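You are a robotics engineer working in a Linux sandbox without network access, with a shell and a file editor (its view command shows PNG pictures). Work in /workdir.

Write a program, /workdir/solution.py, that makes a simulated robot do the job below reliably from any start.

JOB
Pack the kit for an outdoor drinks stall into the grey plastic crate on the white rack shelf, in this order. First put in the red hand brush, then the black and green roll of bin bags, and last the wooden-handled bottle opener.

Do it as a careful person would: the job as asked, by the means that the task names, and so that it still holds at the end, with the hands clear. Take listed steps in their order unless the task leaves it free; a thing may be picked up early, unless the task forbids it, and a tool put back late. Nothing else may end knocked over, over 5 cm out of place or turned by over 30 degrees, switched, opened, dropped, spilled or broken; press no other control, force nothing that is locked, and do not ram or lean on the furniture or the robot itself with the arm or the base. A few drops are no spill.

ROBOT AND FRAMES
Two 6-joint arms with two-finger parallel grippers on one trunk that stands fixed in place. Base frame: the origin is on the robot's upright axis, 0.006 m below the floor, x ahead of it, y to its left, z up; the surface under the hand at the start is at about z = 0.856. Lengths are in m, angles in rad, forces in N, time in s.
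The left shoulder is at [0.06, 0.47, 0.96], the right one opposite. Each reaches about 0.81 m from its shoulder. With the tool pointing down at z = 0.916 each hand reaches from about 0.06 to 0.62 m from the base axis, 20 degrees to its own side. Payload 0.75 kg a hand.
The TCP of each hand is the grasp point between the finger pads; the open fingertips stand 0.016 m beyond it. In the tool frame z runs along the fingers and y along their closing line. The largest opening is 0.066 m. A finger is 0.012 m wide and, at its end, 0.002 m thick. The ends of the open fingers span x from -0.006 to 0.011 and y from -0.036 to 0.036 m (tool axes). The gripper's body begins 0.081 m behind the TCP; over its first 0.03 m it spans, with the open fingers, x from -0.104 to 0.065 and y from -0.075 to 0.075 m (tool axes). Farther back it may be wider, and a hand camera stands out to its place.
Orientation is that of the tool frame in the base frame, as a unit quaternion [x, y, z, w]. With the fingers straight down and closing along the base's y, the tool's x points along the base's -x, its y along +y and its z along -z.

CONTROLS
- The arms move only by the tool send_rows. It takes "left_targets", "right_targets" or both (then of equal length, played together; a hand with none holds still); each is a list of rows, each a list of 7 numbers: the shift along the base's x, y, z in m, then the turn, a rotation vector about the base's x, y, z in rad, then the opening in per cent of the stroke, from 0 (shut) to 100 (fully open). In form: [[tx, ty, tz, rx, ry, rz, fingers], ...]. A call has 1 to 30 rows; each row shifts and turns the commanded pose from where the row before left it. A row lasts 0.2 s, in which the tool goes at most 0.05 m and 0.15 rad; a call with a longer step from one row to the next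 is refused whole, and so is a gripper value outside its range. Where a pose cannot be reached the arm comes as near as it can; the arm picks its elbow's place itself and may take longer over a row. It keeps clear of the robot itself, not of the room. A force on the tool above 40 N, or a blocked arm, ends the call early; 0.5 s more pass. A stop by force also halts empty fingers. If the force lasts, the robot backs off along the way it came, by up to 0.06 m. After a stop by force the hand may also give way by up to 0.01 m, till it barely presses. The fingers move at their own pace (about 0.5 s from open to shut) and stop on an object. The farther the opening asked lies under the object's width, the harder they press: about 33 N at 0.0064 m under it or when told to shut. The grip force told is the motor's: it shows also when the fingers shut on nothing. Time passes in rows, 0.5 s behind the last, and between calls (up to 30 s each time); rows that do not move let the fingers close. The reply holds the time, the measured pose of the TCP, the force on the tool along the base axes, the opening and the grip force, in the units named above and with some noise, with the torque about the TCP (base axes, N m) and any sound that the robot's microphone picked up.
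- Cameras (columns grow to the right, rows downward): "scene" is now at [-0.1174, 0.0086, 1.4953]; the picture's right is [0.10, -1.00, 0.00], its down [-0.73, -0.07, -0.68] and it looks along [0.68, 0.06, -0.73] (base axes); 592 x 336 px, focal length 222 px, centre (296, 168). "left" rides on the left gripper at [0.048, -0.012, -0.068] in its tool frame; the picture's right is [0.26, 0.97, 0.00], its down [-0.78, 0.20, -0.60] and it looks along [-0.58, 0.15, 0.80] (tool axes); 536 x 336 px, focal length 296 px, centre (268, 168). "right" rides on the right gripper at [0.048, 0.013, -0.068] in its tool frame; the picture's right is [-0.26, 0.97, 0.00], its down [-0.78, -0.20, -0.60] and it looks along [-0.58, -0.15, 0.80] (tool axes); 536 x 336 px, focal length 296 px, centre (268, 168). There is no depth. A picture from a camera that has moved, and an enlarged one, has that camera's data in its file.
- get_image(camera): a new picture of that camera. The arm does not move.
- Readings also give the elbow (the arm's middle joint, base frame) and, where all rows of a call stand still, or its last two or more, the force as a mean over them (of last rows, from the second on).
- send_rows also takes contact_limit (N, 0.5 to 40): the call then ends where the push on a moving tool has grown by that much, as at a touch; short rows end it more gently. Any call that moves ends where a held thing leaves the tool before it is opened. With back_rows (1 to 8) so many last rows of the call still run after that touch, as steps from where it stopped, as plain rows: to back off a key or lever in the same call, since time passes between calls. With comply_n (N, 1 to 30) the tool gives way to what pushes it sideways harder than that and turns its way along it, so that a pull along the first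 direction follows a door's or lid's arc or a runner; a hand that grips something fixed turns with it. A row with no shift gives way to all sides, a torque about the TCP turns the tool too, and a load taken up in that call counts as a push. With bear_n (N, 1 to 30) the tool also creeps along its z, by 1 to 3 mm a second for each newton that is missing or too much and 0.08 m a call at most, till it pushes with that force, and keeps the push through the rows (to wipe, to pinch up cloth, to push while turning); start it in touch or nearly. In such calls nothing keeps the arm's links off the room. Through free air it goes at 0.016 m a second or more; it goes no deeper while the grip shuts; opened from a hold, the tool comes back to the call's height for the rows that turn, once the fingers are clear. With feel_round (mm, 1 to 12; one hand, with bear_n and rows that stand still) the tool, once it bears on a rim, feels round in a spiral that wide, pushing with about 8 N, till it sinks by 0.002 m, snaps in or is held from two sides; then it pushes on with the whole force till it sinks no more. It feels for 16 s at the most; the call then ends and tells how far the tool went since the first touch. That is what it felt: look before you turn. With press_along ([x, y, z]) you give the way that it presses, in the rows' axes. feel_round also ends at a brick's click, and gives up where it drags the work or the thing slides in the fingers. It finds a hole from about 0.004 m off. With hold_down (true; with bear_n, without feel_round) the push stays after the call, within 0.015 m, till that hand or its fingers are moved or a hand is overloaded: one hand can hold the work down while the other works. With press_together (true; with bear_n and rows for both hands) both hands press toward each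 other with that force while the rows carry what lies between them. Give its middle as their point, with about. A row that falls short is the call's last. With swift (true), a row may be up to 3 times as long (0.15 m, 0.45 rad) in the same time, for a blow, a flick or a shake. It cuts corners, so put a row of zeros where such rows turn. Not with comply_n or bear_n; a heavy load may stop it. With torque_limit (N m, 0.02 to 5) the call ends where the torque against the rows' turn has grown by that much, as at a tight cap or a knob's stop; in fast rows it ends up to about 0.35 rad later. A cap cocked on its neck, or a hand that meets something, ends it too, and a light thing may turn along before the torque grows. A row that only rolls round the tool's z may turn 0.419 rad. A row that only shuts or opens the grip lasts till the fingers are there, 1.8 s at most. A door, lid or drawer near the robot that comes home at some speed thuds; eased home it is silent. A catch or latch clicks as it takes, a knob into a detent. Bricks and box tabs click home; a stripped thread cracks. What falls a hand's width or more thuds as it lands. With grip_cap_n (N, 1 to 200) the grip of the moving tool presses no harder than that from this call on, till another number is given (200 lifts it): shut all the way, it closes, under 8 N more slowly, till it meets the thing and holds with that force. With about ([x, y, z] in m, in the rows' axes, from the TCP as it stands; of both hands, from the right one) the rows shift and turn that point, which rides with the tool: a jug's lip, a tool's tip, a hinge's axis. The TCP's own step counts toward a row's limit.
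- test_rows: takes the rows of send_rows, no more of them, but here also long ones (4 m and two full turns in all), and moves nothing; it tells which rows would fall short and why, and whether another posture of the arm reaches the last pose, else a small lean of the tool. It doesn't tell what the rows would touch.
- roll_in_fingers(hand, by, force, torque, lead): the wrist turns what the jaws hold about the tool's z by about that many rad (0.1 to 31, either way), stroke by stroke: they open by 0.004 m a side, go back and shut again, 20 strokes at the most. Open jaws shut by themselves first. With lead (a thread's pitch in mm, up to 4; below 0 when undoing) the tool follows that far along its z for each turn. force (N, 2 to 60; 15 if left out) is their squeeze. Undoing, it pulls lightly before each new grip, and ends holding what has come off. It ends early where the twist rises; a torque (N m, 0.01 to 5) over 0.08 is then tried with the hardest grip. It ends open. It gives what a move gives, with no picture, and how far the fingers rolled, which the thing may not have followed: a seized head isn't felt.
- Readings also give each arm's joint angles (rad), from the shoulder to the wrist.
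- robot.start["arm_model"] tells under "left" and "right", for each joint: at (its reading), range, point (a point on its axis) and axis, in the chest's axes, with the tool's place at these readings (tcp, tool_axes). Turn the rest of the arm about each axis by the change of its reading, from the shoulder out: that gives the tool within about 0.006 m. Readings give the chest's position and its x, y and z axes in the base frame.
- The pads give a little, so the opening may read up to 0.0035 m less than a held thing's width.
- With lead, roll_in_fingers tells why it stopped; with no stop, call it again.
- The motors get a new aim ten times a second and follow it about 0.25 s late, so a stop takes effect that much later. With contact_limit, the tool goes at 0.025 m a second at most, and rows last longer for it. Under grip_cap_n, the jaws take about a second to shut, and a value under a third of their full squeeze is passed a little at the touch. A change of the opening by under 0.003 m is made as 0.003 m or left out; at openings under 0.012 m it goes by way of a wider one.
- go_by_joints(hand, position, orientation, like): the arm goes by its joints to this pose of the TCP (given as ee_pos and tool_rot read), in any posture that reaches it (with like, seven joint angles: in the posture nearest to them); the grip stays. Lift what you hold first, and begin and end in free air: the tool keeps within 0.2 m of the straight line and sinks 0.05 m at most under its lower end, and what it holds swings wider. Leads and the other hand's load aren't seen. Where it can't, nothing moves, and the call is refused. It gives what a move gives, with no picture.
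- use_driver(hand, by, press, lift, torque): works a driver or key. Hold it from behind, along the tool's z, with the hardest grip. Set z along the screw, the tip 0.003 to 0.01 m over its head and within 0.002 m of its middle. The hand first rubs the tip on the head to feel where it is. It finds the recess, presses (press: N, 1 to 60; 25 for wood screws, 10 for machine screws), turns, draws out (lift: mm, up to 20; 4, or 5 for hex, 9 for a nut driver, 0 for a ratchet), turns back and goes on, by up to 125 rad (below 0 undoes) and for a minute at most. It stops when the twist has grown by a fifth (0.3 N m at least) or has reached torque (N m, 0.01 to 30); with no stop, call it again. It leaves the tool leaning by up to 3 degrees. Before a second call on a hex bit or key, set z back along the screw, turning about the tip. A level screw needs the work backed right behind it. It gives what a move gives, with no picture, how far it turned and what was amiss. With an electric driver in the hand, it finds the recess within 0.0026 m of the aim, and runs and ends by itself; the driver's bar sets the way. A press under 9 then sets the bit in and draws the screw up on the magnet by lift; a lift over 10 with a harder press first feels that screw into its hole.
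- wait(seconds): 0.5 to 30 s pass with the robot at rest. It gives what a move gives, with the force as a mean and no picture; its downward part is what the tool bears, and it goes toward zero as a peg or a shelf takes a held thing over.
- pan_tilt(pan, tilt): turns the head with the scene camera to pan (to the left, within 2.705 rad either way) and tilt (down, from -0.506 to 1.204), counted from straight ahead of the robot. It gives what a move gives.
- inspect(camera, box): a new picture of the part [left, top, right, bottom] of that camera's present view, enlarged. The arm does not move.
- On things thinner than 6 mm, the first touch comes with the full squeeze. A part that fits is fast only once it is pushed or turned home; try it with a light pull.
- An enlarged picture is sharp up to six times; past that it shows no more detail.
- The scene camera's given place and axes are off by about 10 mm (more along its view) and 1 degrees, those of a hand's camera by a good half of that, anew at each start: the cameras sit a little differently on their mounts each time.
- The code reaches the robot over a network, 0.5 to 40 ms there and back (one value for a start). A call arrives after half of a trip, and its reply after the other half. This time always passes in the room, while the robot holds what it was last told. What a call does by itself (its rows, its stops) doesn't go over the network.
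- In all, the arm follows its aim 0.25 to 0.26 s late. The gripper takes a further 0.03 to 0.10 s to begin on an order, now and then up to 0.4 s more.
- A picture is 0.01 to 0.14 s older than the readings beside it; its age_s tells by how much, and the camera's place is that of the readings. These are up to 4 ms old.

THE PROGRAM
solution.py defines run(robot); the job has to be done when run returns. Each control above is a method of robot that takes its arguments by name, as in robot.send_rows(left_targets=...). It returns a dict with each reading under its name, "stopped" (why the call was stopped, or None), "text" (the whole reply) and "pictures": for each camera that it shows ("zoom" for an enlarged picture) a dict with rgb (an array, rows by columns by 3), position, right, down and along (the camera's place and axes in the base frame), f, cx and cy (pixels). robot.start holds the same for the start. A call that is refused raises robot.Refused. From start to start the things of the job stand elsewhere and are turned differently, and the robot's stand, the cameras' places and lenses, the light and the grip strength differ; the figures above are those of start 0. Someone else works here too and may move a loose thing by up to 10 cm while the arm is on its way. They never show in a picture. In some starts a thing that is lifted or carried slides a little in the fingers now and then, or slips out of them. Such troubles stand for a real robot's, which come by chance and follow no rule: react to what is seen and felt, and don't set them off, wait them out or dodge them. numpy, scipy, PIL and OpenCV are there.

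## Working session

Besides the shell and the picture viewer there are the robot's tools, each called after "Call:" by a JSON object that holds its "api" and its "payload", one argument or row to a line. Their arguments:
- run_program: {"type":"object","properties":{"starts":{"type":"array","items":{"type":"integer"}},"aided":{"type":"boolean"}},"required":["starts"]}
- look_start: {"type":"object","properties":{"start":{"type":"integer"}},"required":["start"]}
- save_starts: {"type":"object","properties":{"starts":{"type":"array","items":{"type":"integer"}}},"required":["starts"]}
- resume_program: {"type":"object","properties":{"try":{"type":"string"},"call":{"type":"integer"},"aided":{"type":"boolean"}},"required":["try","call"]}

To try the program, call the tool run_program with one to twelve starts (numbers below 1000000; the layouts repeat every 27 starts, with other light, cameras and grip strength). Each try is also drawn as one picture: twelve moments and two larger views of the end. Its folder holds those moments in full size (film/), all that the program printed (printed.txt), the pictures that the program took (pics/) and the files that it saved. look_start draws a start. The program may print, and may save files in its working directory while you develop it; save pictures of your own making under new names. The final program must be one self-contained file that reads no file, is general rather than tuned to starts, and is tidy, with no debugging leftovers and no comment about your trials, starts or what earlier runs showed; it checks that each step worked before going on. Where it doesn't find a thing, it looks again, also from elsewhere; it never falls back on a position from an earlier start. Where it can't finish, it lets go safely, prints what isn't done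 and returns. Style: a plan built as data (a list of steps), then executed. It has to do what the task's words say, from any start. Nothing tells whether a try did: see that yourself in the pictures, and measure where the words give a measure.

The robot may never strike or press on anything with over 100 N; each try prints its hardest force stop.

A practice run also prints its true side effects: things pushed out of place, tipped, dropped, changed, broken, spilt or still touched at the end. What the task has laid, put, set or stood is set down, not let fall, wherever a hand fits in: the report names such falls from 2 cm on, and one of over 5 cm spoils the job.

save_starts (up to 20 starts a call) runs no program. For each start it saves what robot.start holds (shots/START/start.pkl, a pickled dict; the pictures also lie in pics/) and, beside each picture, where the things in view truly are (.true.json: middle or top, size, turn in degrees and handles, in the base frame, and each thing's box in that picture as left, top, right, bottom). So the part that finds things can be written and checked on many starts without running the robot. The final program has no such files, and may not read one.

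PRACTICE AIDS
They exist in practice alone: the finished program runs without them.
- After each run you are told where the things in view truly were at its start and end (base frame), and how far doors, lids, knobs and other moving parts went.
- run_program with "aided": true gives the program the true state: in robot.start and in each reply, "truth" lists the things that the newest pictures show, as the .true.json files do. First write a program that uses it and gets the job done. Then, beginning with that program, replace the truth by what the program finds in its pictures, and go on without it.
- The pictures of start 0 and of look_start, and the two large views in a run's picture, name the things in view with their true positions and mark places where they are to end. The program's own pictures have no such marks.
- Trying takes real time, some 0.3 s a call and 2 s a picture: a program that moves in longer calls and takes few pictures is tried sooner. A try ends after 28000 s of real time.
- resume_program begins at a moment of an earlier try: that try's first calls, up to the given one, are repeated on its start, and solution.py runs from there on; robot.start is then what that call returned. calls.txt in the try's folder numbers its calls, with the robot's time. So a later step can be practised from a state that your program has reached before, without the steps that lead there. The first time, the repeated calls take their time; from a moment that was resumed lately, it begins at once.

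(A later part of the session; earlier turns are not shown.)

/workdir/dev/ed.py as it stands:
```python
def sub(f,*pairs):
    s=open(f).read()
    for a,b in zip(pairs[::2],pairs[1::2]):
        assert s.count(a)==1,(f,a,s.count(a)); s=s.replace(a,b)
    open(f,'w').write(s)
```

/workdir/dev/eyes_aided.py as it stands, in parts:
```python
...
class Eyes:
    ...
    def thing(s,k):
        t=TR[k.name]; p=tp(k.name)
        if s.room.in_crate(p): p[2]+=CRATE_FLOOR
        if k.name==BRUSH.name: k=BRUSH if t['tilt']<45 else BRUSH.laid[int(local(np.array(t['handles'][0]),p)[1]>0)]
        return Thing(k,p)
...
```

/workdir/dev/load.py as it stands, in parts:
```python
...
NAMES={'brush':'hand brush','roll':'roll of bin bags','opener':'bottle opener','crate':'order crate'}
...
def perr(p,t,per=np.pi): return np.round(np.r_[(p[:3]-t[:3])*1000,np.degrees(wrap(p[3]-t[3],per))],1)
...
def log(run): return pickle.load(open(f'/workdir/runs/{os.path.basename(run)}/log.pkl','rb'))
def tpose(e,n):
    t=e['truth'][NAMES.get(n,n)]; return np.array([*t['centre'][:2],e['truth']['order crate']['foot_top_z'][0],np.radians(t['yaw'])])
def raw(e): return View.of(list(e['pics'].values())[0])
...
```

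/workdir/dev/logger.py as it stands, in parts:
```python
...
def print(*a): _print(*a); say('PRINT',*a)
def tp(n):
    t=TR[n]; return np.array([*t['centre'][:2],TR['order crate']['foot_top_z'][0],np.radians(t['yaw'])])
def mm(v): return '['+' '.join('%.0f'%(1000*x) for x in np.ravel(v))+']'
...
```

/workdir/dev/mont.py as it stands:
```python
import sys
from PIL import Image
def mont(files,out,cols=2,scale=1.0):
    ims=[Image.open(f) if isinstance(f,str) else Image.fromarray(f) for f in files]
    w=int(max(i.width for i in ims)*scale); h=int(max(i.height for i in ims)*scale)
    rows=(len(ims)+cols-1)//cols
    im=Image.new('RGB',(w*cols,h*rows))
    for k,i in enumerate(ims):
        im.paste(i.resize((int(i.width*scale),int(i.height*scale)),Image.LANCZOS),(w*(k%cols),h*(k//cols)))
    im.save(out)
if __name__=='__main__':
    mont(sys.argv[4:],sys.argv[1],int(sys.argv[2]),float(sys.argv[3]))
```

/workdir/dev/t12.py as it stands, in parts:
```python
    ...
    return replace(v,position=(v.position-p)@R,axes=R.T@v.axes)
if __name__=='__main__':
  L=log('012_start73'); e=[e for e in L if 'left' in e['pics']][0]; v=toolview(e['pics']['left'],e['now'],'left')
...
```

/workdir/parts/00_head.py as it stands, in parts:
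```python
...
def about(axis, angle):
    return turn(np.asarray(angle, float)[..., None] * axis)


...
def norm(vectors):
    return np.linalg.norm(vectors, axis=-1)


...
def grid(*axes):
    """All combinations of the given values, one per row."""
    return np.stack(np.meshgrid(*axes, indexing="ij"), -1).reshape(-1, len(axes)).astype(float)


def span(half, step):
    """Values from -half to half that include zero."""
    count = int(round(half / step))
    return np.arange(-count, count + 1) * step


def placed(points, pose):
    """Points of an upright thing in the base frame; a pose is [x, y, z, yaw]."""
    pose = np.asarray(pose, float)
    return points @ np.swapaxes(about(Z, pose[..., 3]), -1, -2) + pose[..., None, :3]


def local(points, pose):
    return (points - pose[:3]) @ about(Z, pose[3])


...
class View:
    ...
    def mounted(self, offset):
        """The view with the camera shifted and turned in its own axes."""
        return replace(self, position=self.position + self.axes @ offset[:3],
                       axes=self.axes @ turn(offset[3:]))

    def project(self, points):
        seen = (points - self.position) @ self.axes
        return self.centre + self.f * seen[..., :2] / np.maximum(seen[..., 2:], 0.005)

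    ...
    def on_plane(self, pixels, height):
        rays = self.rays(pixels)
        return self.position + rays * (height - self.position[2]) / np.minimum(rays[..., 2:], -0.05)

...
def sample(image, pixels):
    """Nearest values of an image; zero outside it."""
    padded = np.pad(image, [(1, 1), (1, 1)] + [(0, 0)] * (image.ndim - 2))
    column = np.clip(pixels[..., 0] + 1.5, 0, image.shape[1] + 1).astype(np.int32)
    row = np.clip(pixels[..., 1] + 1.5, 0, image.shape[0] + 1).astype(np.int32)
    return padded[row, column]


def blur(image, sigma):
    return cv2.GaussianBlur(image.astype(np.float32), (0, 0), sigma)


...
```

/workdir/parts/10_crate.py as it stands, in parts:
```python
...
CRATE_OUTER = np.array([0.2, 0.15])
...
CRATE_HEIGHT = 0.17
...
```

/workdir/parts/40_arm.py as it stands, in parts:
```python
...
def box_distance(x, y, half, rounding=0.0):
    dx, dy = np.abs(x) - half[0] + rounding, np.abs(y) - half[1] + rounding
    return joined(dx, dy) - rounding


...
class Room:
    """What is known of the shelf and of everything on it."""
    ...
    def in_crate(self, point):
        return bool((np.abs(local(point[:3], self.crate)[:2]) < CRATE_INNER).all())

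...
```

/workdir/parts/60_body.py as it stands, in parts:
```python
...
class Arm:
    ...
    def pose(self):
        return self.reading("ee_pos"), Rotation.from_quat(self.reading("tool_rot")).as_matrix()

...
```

View /tmp/a.png

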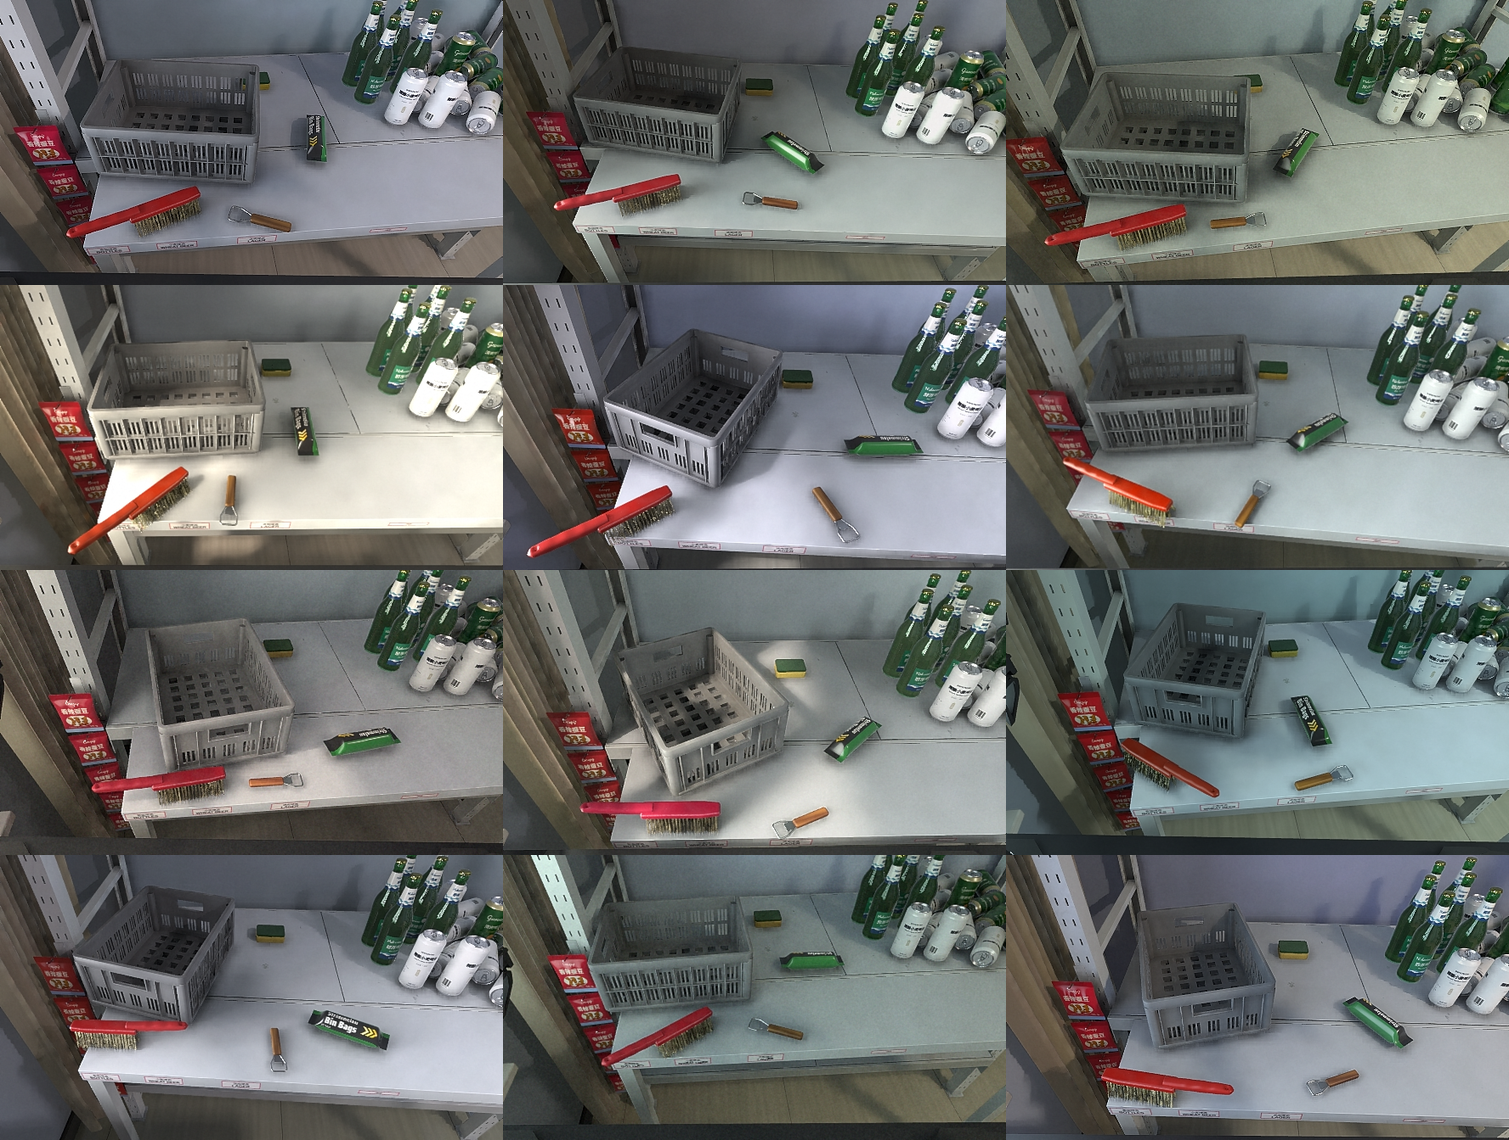

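View /tmp/b.png

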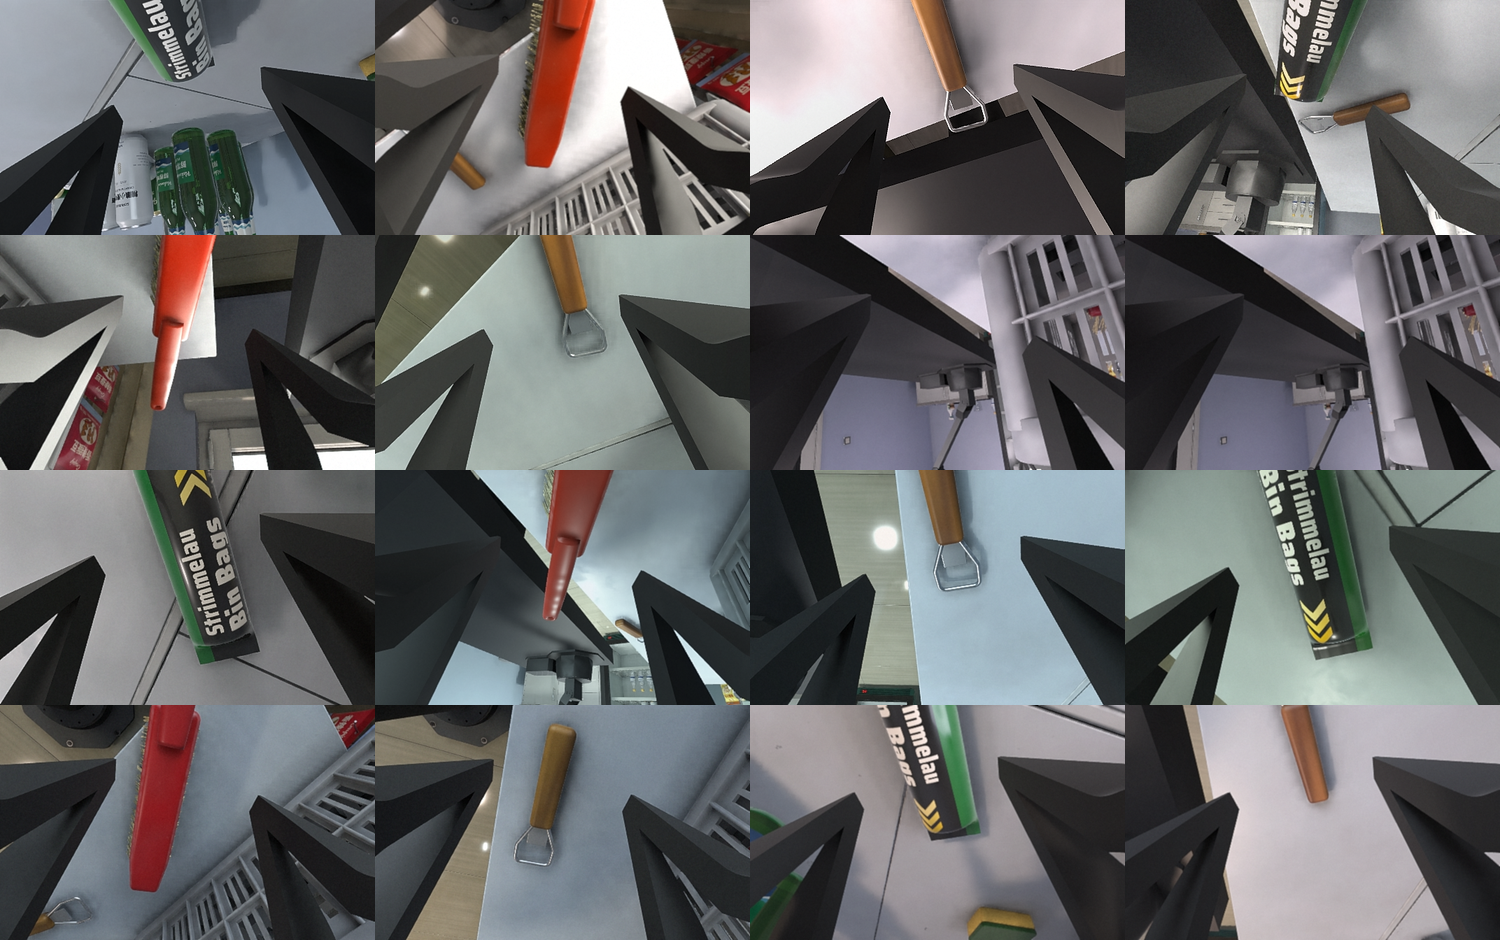

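```bash
cd /workdir && cat > dev/v2.py <<'E'
from load import *
for n in ('brush','roll','opener'):
    S=[]
    for s in range(40):
        for t in json.load(open(f'shots/{s}/pics/000_scene.true.json'))['things']:
            if t['name']==NAMES[n]: S.append([*t['size'],t['tilt'],*t['centre'][:2]])
    S=np.array(S); print(n,S.min(0),np.median(S,0),S.max(0))
R=sorted(glob.glob('runs/01[12]*'))
z=[];c=[]
for r in R:
    L=log(r)
    z+=[raw(e).rgb for a,e in zip(L,L[1:]) if e['tag'].startswith('locate') and a['tag']==e['tag']]
    c+=[raw(e).rgb for e in L if e['tag'].startswith('confirm') and Room(e['room']['crate']).in_crate(tpose(e,e['tag'][8:]))]
print(len(z),len(c))
mont(z[3::6][:12],'/tmp/a.png',4,0.65); mont(c[:36],'/tmp/b.png',6,0.47)
E
OMP_NUM_THREADS=1 python3 dev/v2.py
```

```text
brush [0.284 0.036 0.078 0.    0.232 0.087] [0.284 0.036 0.078 0.    0.291 0.184] [0.284 0.036 0.078 0.    0.425 0.292]
roll [ 0.19   0.05   0.053  2.     0.345 -0.453] [ 0.19   0.05   0.053  2.     0.496 -0.305] [ 0.19   0.05   0.053  2.     0.672 -0.187]
opener [ 0.128  0.04   0.013  0.     0.227 -0.246] [ 0.137  0.042  0.014  0.     0.314 -0.114] [ 0.147  0.046  0.015  0.     0.415 -0.023]
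79 34
```

View /tmp/a.png

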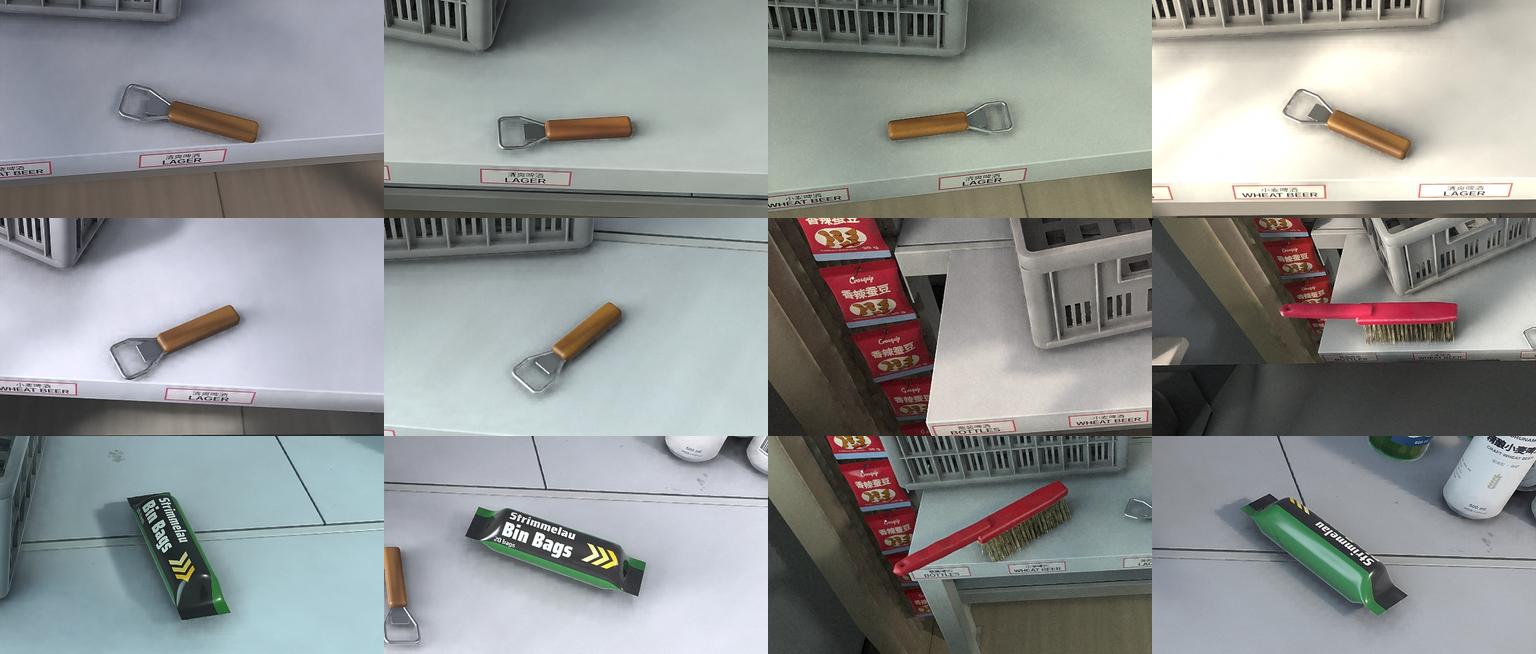

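View /tmp/b.png

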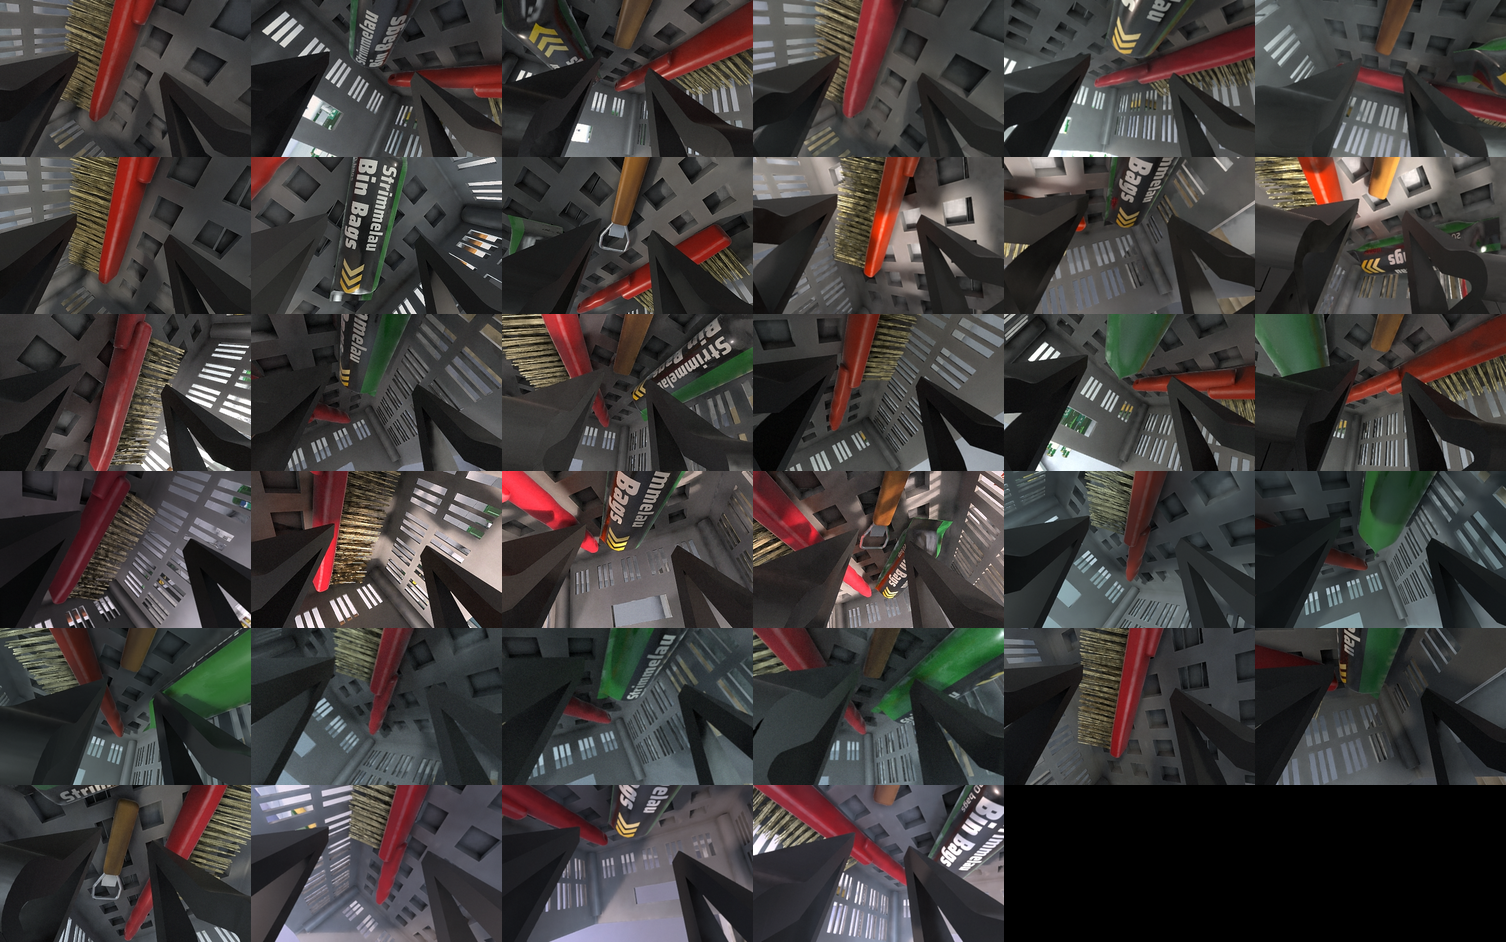

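```bash
cd /workdir && cat > parts/20_things.py <<'E'


# ---------------------------------------------------------------- the things

def tube(*sections):
    """Corners of a convex, rounded bar through sections of x, half width, bottom and top."""
    angles = np.radians(np.arange(15, 360, 30))
    across, up = (np.sign(wave) * np.abs(wave) ** 0.7 for wave in (np.cos(angles), np.sin(angles)))
    return np.concatenate([np.column_stack([np.full(len(up), x), half * across, low + (high - low) * (1 + up) / 2])
                           for x, half, low, high in sections])


@dataclass(frozen=True, eq=False)
class Kind:
    """A thing in one way of lying; x runs along it and z up from what it rests on.

    body holds the convex parts in the thing's main colour, trim the part that tells its ends apart.
    """
    name: str
    size: tuple
    colour: str
    body: tuple
    grip_points: tuple
    grip_width: float
    max_pitch: float
    max_lean: float
    trim: tuple = ()
    size_spread: float = 0.015
    laid: tuple = ()


def rolled_brush(quarters, grip_point):
    """The brush on its side or back, where it is taken by the handle."""
    size = (0.284, 0.078, 0.036) if quarters % 2 else (0.284, 0.036, 0.078)
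    body, trim = (tuple((part - 0.039 * Z) @ about(X, quarters * np.pi / 2).T + size[2] / 2 * Z for part in parts)
                  for parts in (BRUSH_BODY, BRISTLES))
    return Kind("hand brush", size, "red", body, (grip_point,), 0.022, 0.53, 0.15, trim)


BRUSH_BODY = (tube((-0.142, 0.006, 0.061, 0.073), (-0.125, 0.012, 0.056, 0.078), (0.003, 0.011, 0.056, 0.078)),
              tube((-0.022, 0.017, 0.045, 0.07), (0.09, 0.017, 0.045, 0.07), (0.139, 0.012, 0.046, 0.066)))
BRISTLES = (tube((-0.02, 0.017, 0.0, 0.045), (0.139, 0.016, 0.0, 0.045)),)

BRUSH = Kind("hand brush", (0.284, 0.036, 0.078), "red", BRUSH_BODY, ((0.03, 0, 0.055), (0.05, 0, 0.055)),
             0.034, 0.7, 0.45, BRISTLES, laid=tuple(rolled_brush(side, (-0.04, -0.025 * side, 0.02)) for side in (1, -1)))
ROLL = Kind("roll of bin bags", (0.19, 0.05, 0.053), "black and green",
            (tube((-0.095, 0.022, 0.012, 0.036), (-0.07, 0.025, 0.0, 0.052), (0.07, 0.025, 0.0, 0.052),
                  (0.095, 0.022, 0.012, 0.036)),), ((0, 0, 0.029),), 0.05, 0.7, 0.3)
OPENER = Kind("bottle opener", (0.14, 0.044, 0.014), "wood",
              (tube((-0.069, 0.0105, 0.0, 0.014), (0.014, 0.0095, 0.0, 0.014)),),
              ((-0.015, 0, 0.017), (-0.04, 0, 0.017)), 0.021, 0.53, 0.15,
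              (tube((0.016, 0.01, 0.004, 0.009), (0.05, 0.021, 0.004, 0.009), (0.068, 0.02, 0.004, 0.009)),), 0.05)
WAYS_OF_LYING = {BRUSH.name: (BRUSH, *BRUSH.laid, rolled_brush(2, (-0.04, 0, 0.017))),
                 ROLL.name: (ROLL,), OPENER.name: (OPENER,)}


@dataclass
class Thing:
    kind: Kind
    pose: np.ndarray
    scale: float = 1.0
E
cat > parts/30_find.py <<'E'


# ---------------------------------------------------------------- finding the things

def ramp(values, low, high):
    return np.clip((values - low) / (high - low), 0, 1)


def morph(image, operation, size):
    size = 2 * int(size / 2) + 1
    shape = cv2.MORPH_ELLIPSE if size < 20 else cv2.MORPH_RECT
    return cv2.morphologyEx(image.astype(np.float32), operation, cv2.getStructuringElement(shape, (size, size)))


def silhouette(view, parts):
    """A mask of convex parts as the view shows them."""
    mask = np.zeros(view.rgb.shape[:2], np.uint8)
    for part in parts:
        corners = np.round(16 * np.clip(view.project(part), -3000, 3000)).astype(np.int32)
        cv2.fillConvexPoly(mask, cv2.convexHull(corners), 1, shift=4)
    return mask


class Clues:
    """How well each pixel of a view fits the things' colours, from 0 to 1."""

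    def __init__(self, view, distance, obstacles=()):
        self.view, self.pixels_per_m = view, view.f / distance
        self.hidden = silhouette(view, obstacles) > 0
        logs = np.log(blur(view.rgb, 0.7) + 8)
        palest = logs.min(2)
        red, green, blue = np.moveaxis(logs - np.median(logs[palest >= np.percentile(palest, 70)], 0), -1, 0)
        warm, yellow, per_cm = red - green, green - blue, 0.01 * self.pixels_per_m
        shade = blur(morph(green, cv2.MORPH_CLOSE, 9 * per_cm), per_cm).clip(max=0.1) - green
        dark = ramp(shade, 0.35, 0.75) * ramp(warm + yellow, 0.45, 0.25) * ~self.hidden
        wood = ramp(warm + 0.5 * yellow, 0.16, 0.36) * ramp(warm, 0.08, 0.2) * ramp(warm, 0.75, 0.6) * ramp(yellow, 0, 0.15)
        self.maps = {"red": ramp(warm, 0.3, 0.7), "wood": morph(wood, cv2.MORPH_OPEN, 0.6 * per_cm),
                     "green": ramp(-warm, 0.12, 0.28) * ramp(yellow, -0.05, 0.08),
                     "busy": ramp(blur(np.abs(green - blur(green, 0.15 * per_cm + 0.7)), 0.2 * per_cm), 0.015, 0.06)}
        self.maps["black and green"] = morph(np.maximum(dark, self.maps["green"]), cv2.MORPH_CLOSE, 0.8 * per_cm)
        self.gains = {}

    def gain(self, colour):
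        """What each pixel earns a silhouette that covers it; edges of the colour count most."""
        if colour not in self.gains:
            known, clue = ~self.hidden | (self.maps[colour] > 0.5), self.maps[colour]
            sigma = 0.005 * self.pixels_per_m
            surround = blur(clue * known, sigma) / (blur(known, sigma) + 1e-3)
            self.gains[colour] = np.where(known, 0.5 * (clue - 0.5) + clue - surround, -0.02).astype(np.float32)
        return self.gains[colour]

    def mask(self, thing, parts):
        return silhouette(self.view, [placed(part * thing.scale, thing.pose) for part in parts])

    def earned(self, colour, mask):
        """The gain under a mask, in square centimetres."""
        return cv2.mean(self.gain(colour), mask)[0] * cv2.countNonZero(mask) / (0.01 * self.pixels_per_m) ** 2

    def score(self, thing):
        body = self.mask(thing, thing.kind.body)
        trim = self.mask(thing, thing.kind.trim) > morph(body, cv2.MORPH_DILATE, 0.008 * self.pixels_per_m)
        return self.earned(thing.kind.colour, body) + 0.5 * self.earned("busy", trim.astype(np.uint8))

    def contrast(self, thing):
        """How much better the thing's silhouette fits its colour than the pixels around it do."""
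        clue, inside = self.maps[thing.kind.colour], self.mask(thing, thing.kind.body)
        known = ~self.hidden | (clue > 0.5)
        around = (morph(inside, cv2.MORPH_DILATE, 0.024 * self.pixels_per_m) > inside) & known
        return (clue[inside > 0].sum() / max((known & (inside > 0)).sum(), 0.7 * inside.sum(), 1)
                - clue[around].sum() / max(around.sum(), 1))

    def fitted(self, thing, spread):
        """The thing moved to fit the view, within a spread along, across, up, round and in size."""
        frame, spread = about(Z, thing.pose[3]), np.array(spread)
        steps = np.minimum(spread, [0.004, 0.003, 0.004, 0.006 / thing.kind.size[0], 0.03])

        def changed(x):
            return Thing(thing.kind, thing.pose + [*frame @ x[:3], x[3]], thing.scale + x[4])

        def loss(x):
            return (0.15 * np.sum((x / (spread + 1e-9)) ** 2)
                    - self.earned(thing.kind.colour, self.mask(changed(x), thing.kind.body)))

        sight = (thing.pose[:3] - self.view.position) @ frame
        moves = np.diag(steps)
        moves[2, :2] = steps[2] * sight[:2] / sight[2]
        x, least = np.zeros(5), loss(np.zeros(5))
        for size in (3, 1, 0.4, 0.15):
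            for _ in range(12):
                before = least
                for move in size * np.concatenate([moves[steps > 0], -moves[steps > 0]]):
                    least, x = min((least, x), (loss(x + move), x + move), key=lambda pair: pair[0])
                if least == before:
                    break
        return changed(x)

    def bars(self, kind, shelf, middle, reach, count):
        """Middles and directions of the bars near a point that look most like the thing's body."""
        step, corners = 0.004, np.concatenate(kind.body)
        low, high = corners.min(0), corners.max(0)
        xs, ys = middle[0] + span(reach, step), middle[1] + span(reach, step)
        points = grid(xs, ys, [shelf + (low[2] + high[2]) / 2]).reshape(len(xs), len(ys), 3)
        clue = blur(self.maps[kind.colour], 0.4 * step * self.pixels_per_m)
        top = sample(clue, self.view.project(points))
        half = (high - low)[:2] / 2
        cells = span(half[0] + 0.02, step)
        yaws, scores = np.radians(np.arange(0, 180, 6)), []
        for yaw in yaws:
            x, y, _ = (grid(cells, cells, [0]) @ about(Z, yaw)).T
            distance = box_distance(x, y, half).reshape(len(cells), -1)
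            inside, around = distance < 0, (distance > 0.003) & (distance < 0.018)
            scores.append(cv2.filter2D(top, -1, inside / inside.sum() - around / around.sum(),
                                       borderType=cv2.BORDER_CONSTANT))
        best, turned, found = np.max(scores, 0), yaws[np.argmax(scores, 0)], []
        while len(found) < count and best.max() > 0.15:
            cell = np.unravel_index(best.argmax(), best.shape)
            found.append((points[cell], turned[cell]))
            best[norm(points - points[cell]) < half[0]] = 0
        return found

    def thing_at(self, name, shelf, point, yaw):
        """The way of lying and the pose that best explain a bar seen towards a point."""
        choices = []
        for kind, direction in itertools.product(WAYS_OF_LYING[name], (yaw, yaw + np.pi)):
            corners = np.concatenate(kind.body)
            middle = (corners.min(0) + corners.max(0)) / 2
            origin = self.view.on_plane(self.view.project(point), shelf + middle[2]) - about(Z, direction) @ middle
            choices.append(self.fitted(Thing(kind, np.array([*origin, direction])), (0.05, 0.05, 0, 0.5, kind.size_spread)))
        return max(choices, key=self.score)
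E
cat > dev/t13.py <<'E'
from load import *
K={k.name:k for k in (BRUSH,ROLL,OPENER)}
def cratebox(c): return [placed(grid((-1,1),(-1,1),(0,1))*[*CRATE_OUTER+.004,CRATE_HEIGHT+.004],c)]
def outline(im,m,col):
    cv2.drawContours(im,cv2.findContours(m,cv2.RETR_EXTERNAL,cv2.CHAIN_APPROX_NONE)[0],-1,col,1); return im
if __name__=='__main__':
  ims=[]
  for r in sorted(glob.glob('runs/01[12]*')):
    L=log(r); e=L[9]; v=raw(e).mounted(e['mount']['scene']); c=tpose(e,'crate'); t0=time.time()
    C=Clues(v,0.85,cratebox(c)); out=[]
    for n,k in K.items():
        res=[]
        for p,y in C.bars(k,c[2],np.array([.5,-.05]),.56,3):
            t=C.thing_at(n,c[2],p,y); res.append((C.contrast(t),t))
        res.sort(key=lambda x:-x[0]); t=res[0][1]
        out.append('%s %s k%d s%.2f'%(' '.join('%.2f'%q for q,_ in res),perr(t.pose,tpose(e,n),np.pi if k is ROLL else 2*np.pi)[[0,1,3]].round().astype(int),WAYS_OF_LYING[n].index(t.kind),t.scale))
    print(r[-3:],' | '.join(out),'%.1fs'%(time.time()-t0))
    ims.append((255*np.dstack([C.maps['red'],C.maps['black and green'],C.maps['wood']])).astype(np.uint8))
  mont(ims,'/tmp/a.png',4,0.62)
E
export OMP_NUM_THREADS=1 OPENBLAS_NUM_THREADS=1; python3 dev/t13.py
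```

```text
t13 0.82 0.81 0.43 [17 -2  0] k2 s1.03 | 0.50 0.48 0.14 [ -6 688  50] k0 s0.99 | 0.95 0.91 0.40 [12 -3  0] k0 s1.04 0.8s
t22 0.80 0.79 0.37 [ 4  7 -1] k2 s1.01 | 0.66 0.62 0.33 [112 640 -11] k0 s1.00 | 0.90 0.74 0.37 [-4 10  1] k0 s0.98 0.8s
t24 0.87 0.87 0.32 [-1 -2 -1] k0 s0.99 | 0.73 0.46 0.14 [-379 -231  -56] k0 s1.03 | 0.94 0.93 0.40 [ 1 -2  0] k0 s0.95 0.7s
t54 0.85 0.83 0.31 [12 -3  0] k2 s1.01 | 0.46 0.34 0.20 [5 5 2] k0 s0.99 | 0.92 0.92 0.38 [2 0 2] k0 s0.91 0.7s
t55 0.84 0.83 0.47 [ 9 -2  0] k2 s1.01 | 0.78 0.43 0.39 [-4  6  2] k0 s0.98 | 0.95 0.41 0.37 [ 0 -1  0] k0 s0.99 0.7s
t57 0.71 0.71 0.44 [-5  1  0] k0 s1.01 | 0.64 0.40 0.31 [-18   3  -5] k0 s0.98 | 0.95 0.72 0.41 [ -44   26 -180] k0 s0.94 0.7s
t58 0.72 0.41 0.36 [-2 -1  0] k0 s1.00 | 0.71 0.47 0.26 [-5  6  0] k0 s0.98 | 0.93 0.45 0.35 [ 2 -2  0] k0 s0.93 0.6s
t59 0.85 0.85 0.39 [-8  0  0] k0 s1.00 | 0.56 0.47 0.44 [-14  12  -2] k0 s0.98 | 0.92 0.37 0.36 [-3  8  1] k0 s0.94 0.7s
t63 0.77 0.42 0.36 [10 28 -1] k1 s1.00 | 0.55 0.48 0.17 [3 6 2] k0 s0.99 | 0.94 0.93 0.38 [ 1 -2  0] k0 s1.03 0.6s
t66 0.79 0.76 0.27 [12 19  0] k1 s1.01 | 0.62 0.42 0.29 [-3  3  1] k0 s0.98 | 0.81 0.45 0.41 [-2 -1  4] k0 s0.91 0.7s
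t73 0.81 0.44 0.29 [15 -6  0] k2 s1.02 | 0.78 0.25 0.21 [-12   5  -3] k0 s0.98 | 0.84 0.82 0.51 [ 3  3 -1] k0 s1.01 0.6s
t74 0.84 0.81 0.46 [-2  3  1] k0 s0.99 | 0.75 0.56 0.46 [-7  9  2] k0 s0.97 | 0.88 0.51 0.43 [0 2 0] k0 s0.92 0.7s
```

View /tmp/a.png

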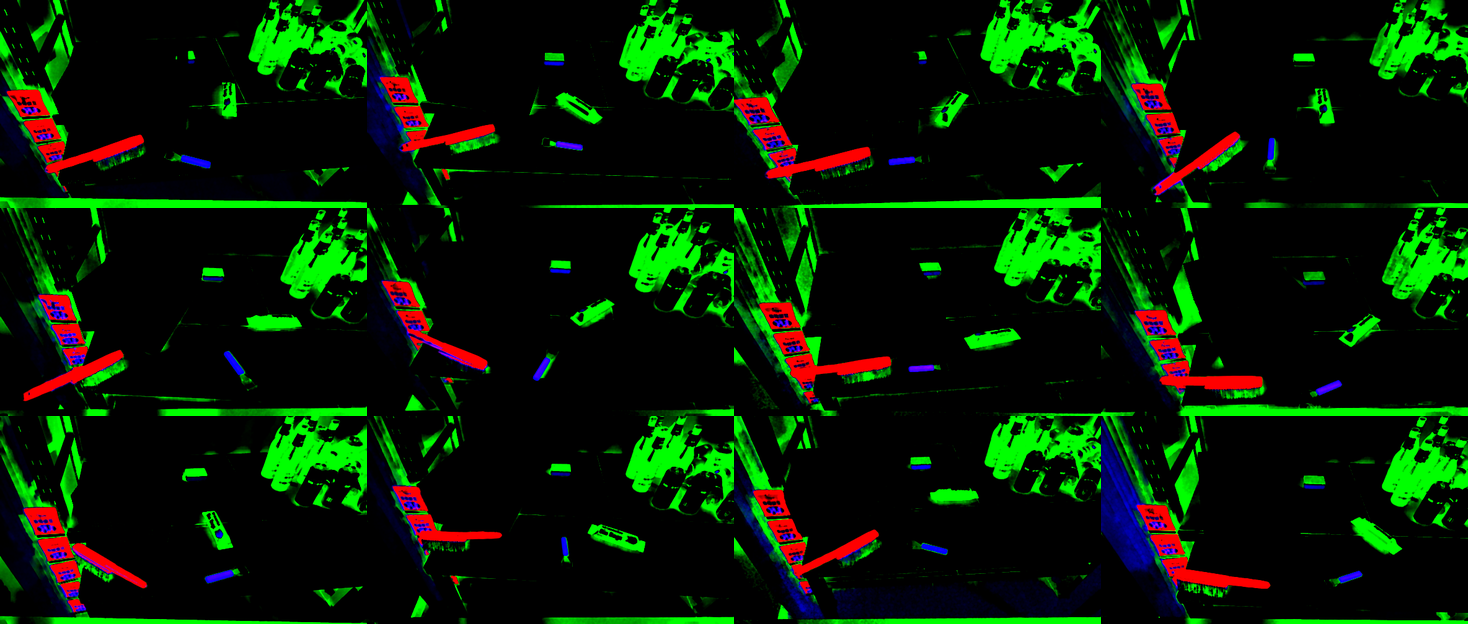

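```bash
cd /workdir && python3 - <<'E'
import sys; sys.path.insert(0,'dev')
from ed import sub
sub('parts/30_find.py','dark = ramp(shade, 0.35, 0.75) * ramp(warm + yellow, 0.45, 0.25) * ~self.hidden','dark = ramp(shade, 0.35, 0.75) * ramp(warm, 0.3, 0.15) * ~self.hidden',
'''morph(np.maximum(dark, self.maps["green"]), cv2.MORPH_CLOSE, 0.8 * per_cm)''','''morph(np.max([dark, self.maps["green"], ramp(yellow - warm, 0.3, 0.5)], 0),
                                             cv2.MORPH_CLOSE, 1.6 * per_cm)''')
E
cat > dev/t14.py <<'E'
from t13 import *
def zooms(name,runs='runs/01[12]*'):
    out=[]
    for r in sorted(glob.glob(runs)):
        L=log(r); last=None
        for a,e in zip(L,L[1:]):
            if e['tag']=='locate '+name==a['tag'] and name in e['seen'] and e['truth'][name]['foot_top_z'][0]>.8:
                p=tpose(e,name)
                if last is not None and norm(last-p)<.005: continue
                last=p; v=raw(e).mounted(e['mount']['scene']); out.append((r[-3:],Clues(v,norm(p[:3]-v.position),cratebox(tpose(e,'crate'))),p,e['truth'][name]))
    return out
if __name__=='__main__':
  def calib(kind,make,x,flt):
    Zs=[z for z in zooms(kind.name) if flt(z[3])]; x=np.array(x,float)
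    for it in range(4):
        k=replace(kind,body=make(x)); T=[C.fitted(Thing(k,p,t['size'][0]/kind.size[0] if kind is OPENER else 1),(.03,.03,0,.3,0)) for _,C,p,t in Zs]
        E=np.array([local(t.pose[:3],z[2]) for t,z in zip(T,Zs)]); b=np.median(E,0)
        W=np.array([t.pose-z[2] for t,z in zip(T,Zs)])
        for t in T: t.pose[:3]-=about(Z,t.pose[3])@X*b[0]
        f=lambda x:sum(z[1].earned(kind.colour,z[1].mask(t,make(x))) for t,z in zip(T,Zs))
        best=f(x)
        for st in (.002,.002,.001,.001,.0005):
            for i in range(len(x)):
                for s in (st,-st):
                    y=x.copy(); y[i]+=s; g=f(y)
                    if g>best: best,x=g,y
    print(kind.name,len(Zs),mm(x),'local',mm(b),mm(E.std(0)),'world',mm(W.mean(0)),mm(W.std(0)),mm(abs(W).max(0)))
    return [outline(z[1].view.rgb.copy(),z[1].mask(t,make(x)),(0,255,255)) for t,z in zip(T,Zs)]
  a=calib(BRUSH,lambda x:(tube(x[0:4],x[4:8],x[8:12]),tube(x[12:16],x[16:20],x[20:24])),[-0.142, 0.006, 0.061, 0.073,-0.125, 0.012, 0.056, 0.078,0.003, 0.011, 0.056, 0.078,-0.022, 0.017, 0.045, 0.07,0.09, 0.017, 0.045, 0.07,0.139, 0.012, 0.046, 0.066],lambda t:t['tilt']<5)
  b=calib(ROLL,lambda x:(tube((-x[0],*x[1:4]),(-x[4],*x[5:8]),x[4:8],x[0:4]),),[.095,.022,.012,.036,.07,.025,0,.052],lambda t:True)
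  c=calib(OPENER,lambda x:(tube((x[0],x[1],0,.014),(x[2],x[3],0,.014)),),[-.069,.0105,.014,.0095],lambda t:True)
  mont(a[:8]+b[::3][:6]+c[:2],'/tmp/a.png',4,.65)
E
export OMP_NUM_THREADS=1 OPENBLAS_NUM_THREADS=1; python3 dev/t14.py
```

```text
hand brush 12 [-138 7 62 79 -120 10 58 81 2 10 52 74 -17 17 46 68 104 17 46 69 138 13 50 68] local [-0 -2 0] [2 4 0] world [-3 -0 0 -3] [4 1 0 8] [10 2 0 16]
roll of bin bags 29 [94 24 24 27 59 26 -2 52] local [0 2 0] [4 5 0] world [-3 2 0 7] [5 3 0 21] [14 12 0 57]
bottle opener 24 [-68 10 16 10] local [0 -0 0] [2 3 0] world [0 1 0 8] [3 2 0 9] [11 7 0 24]
```

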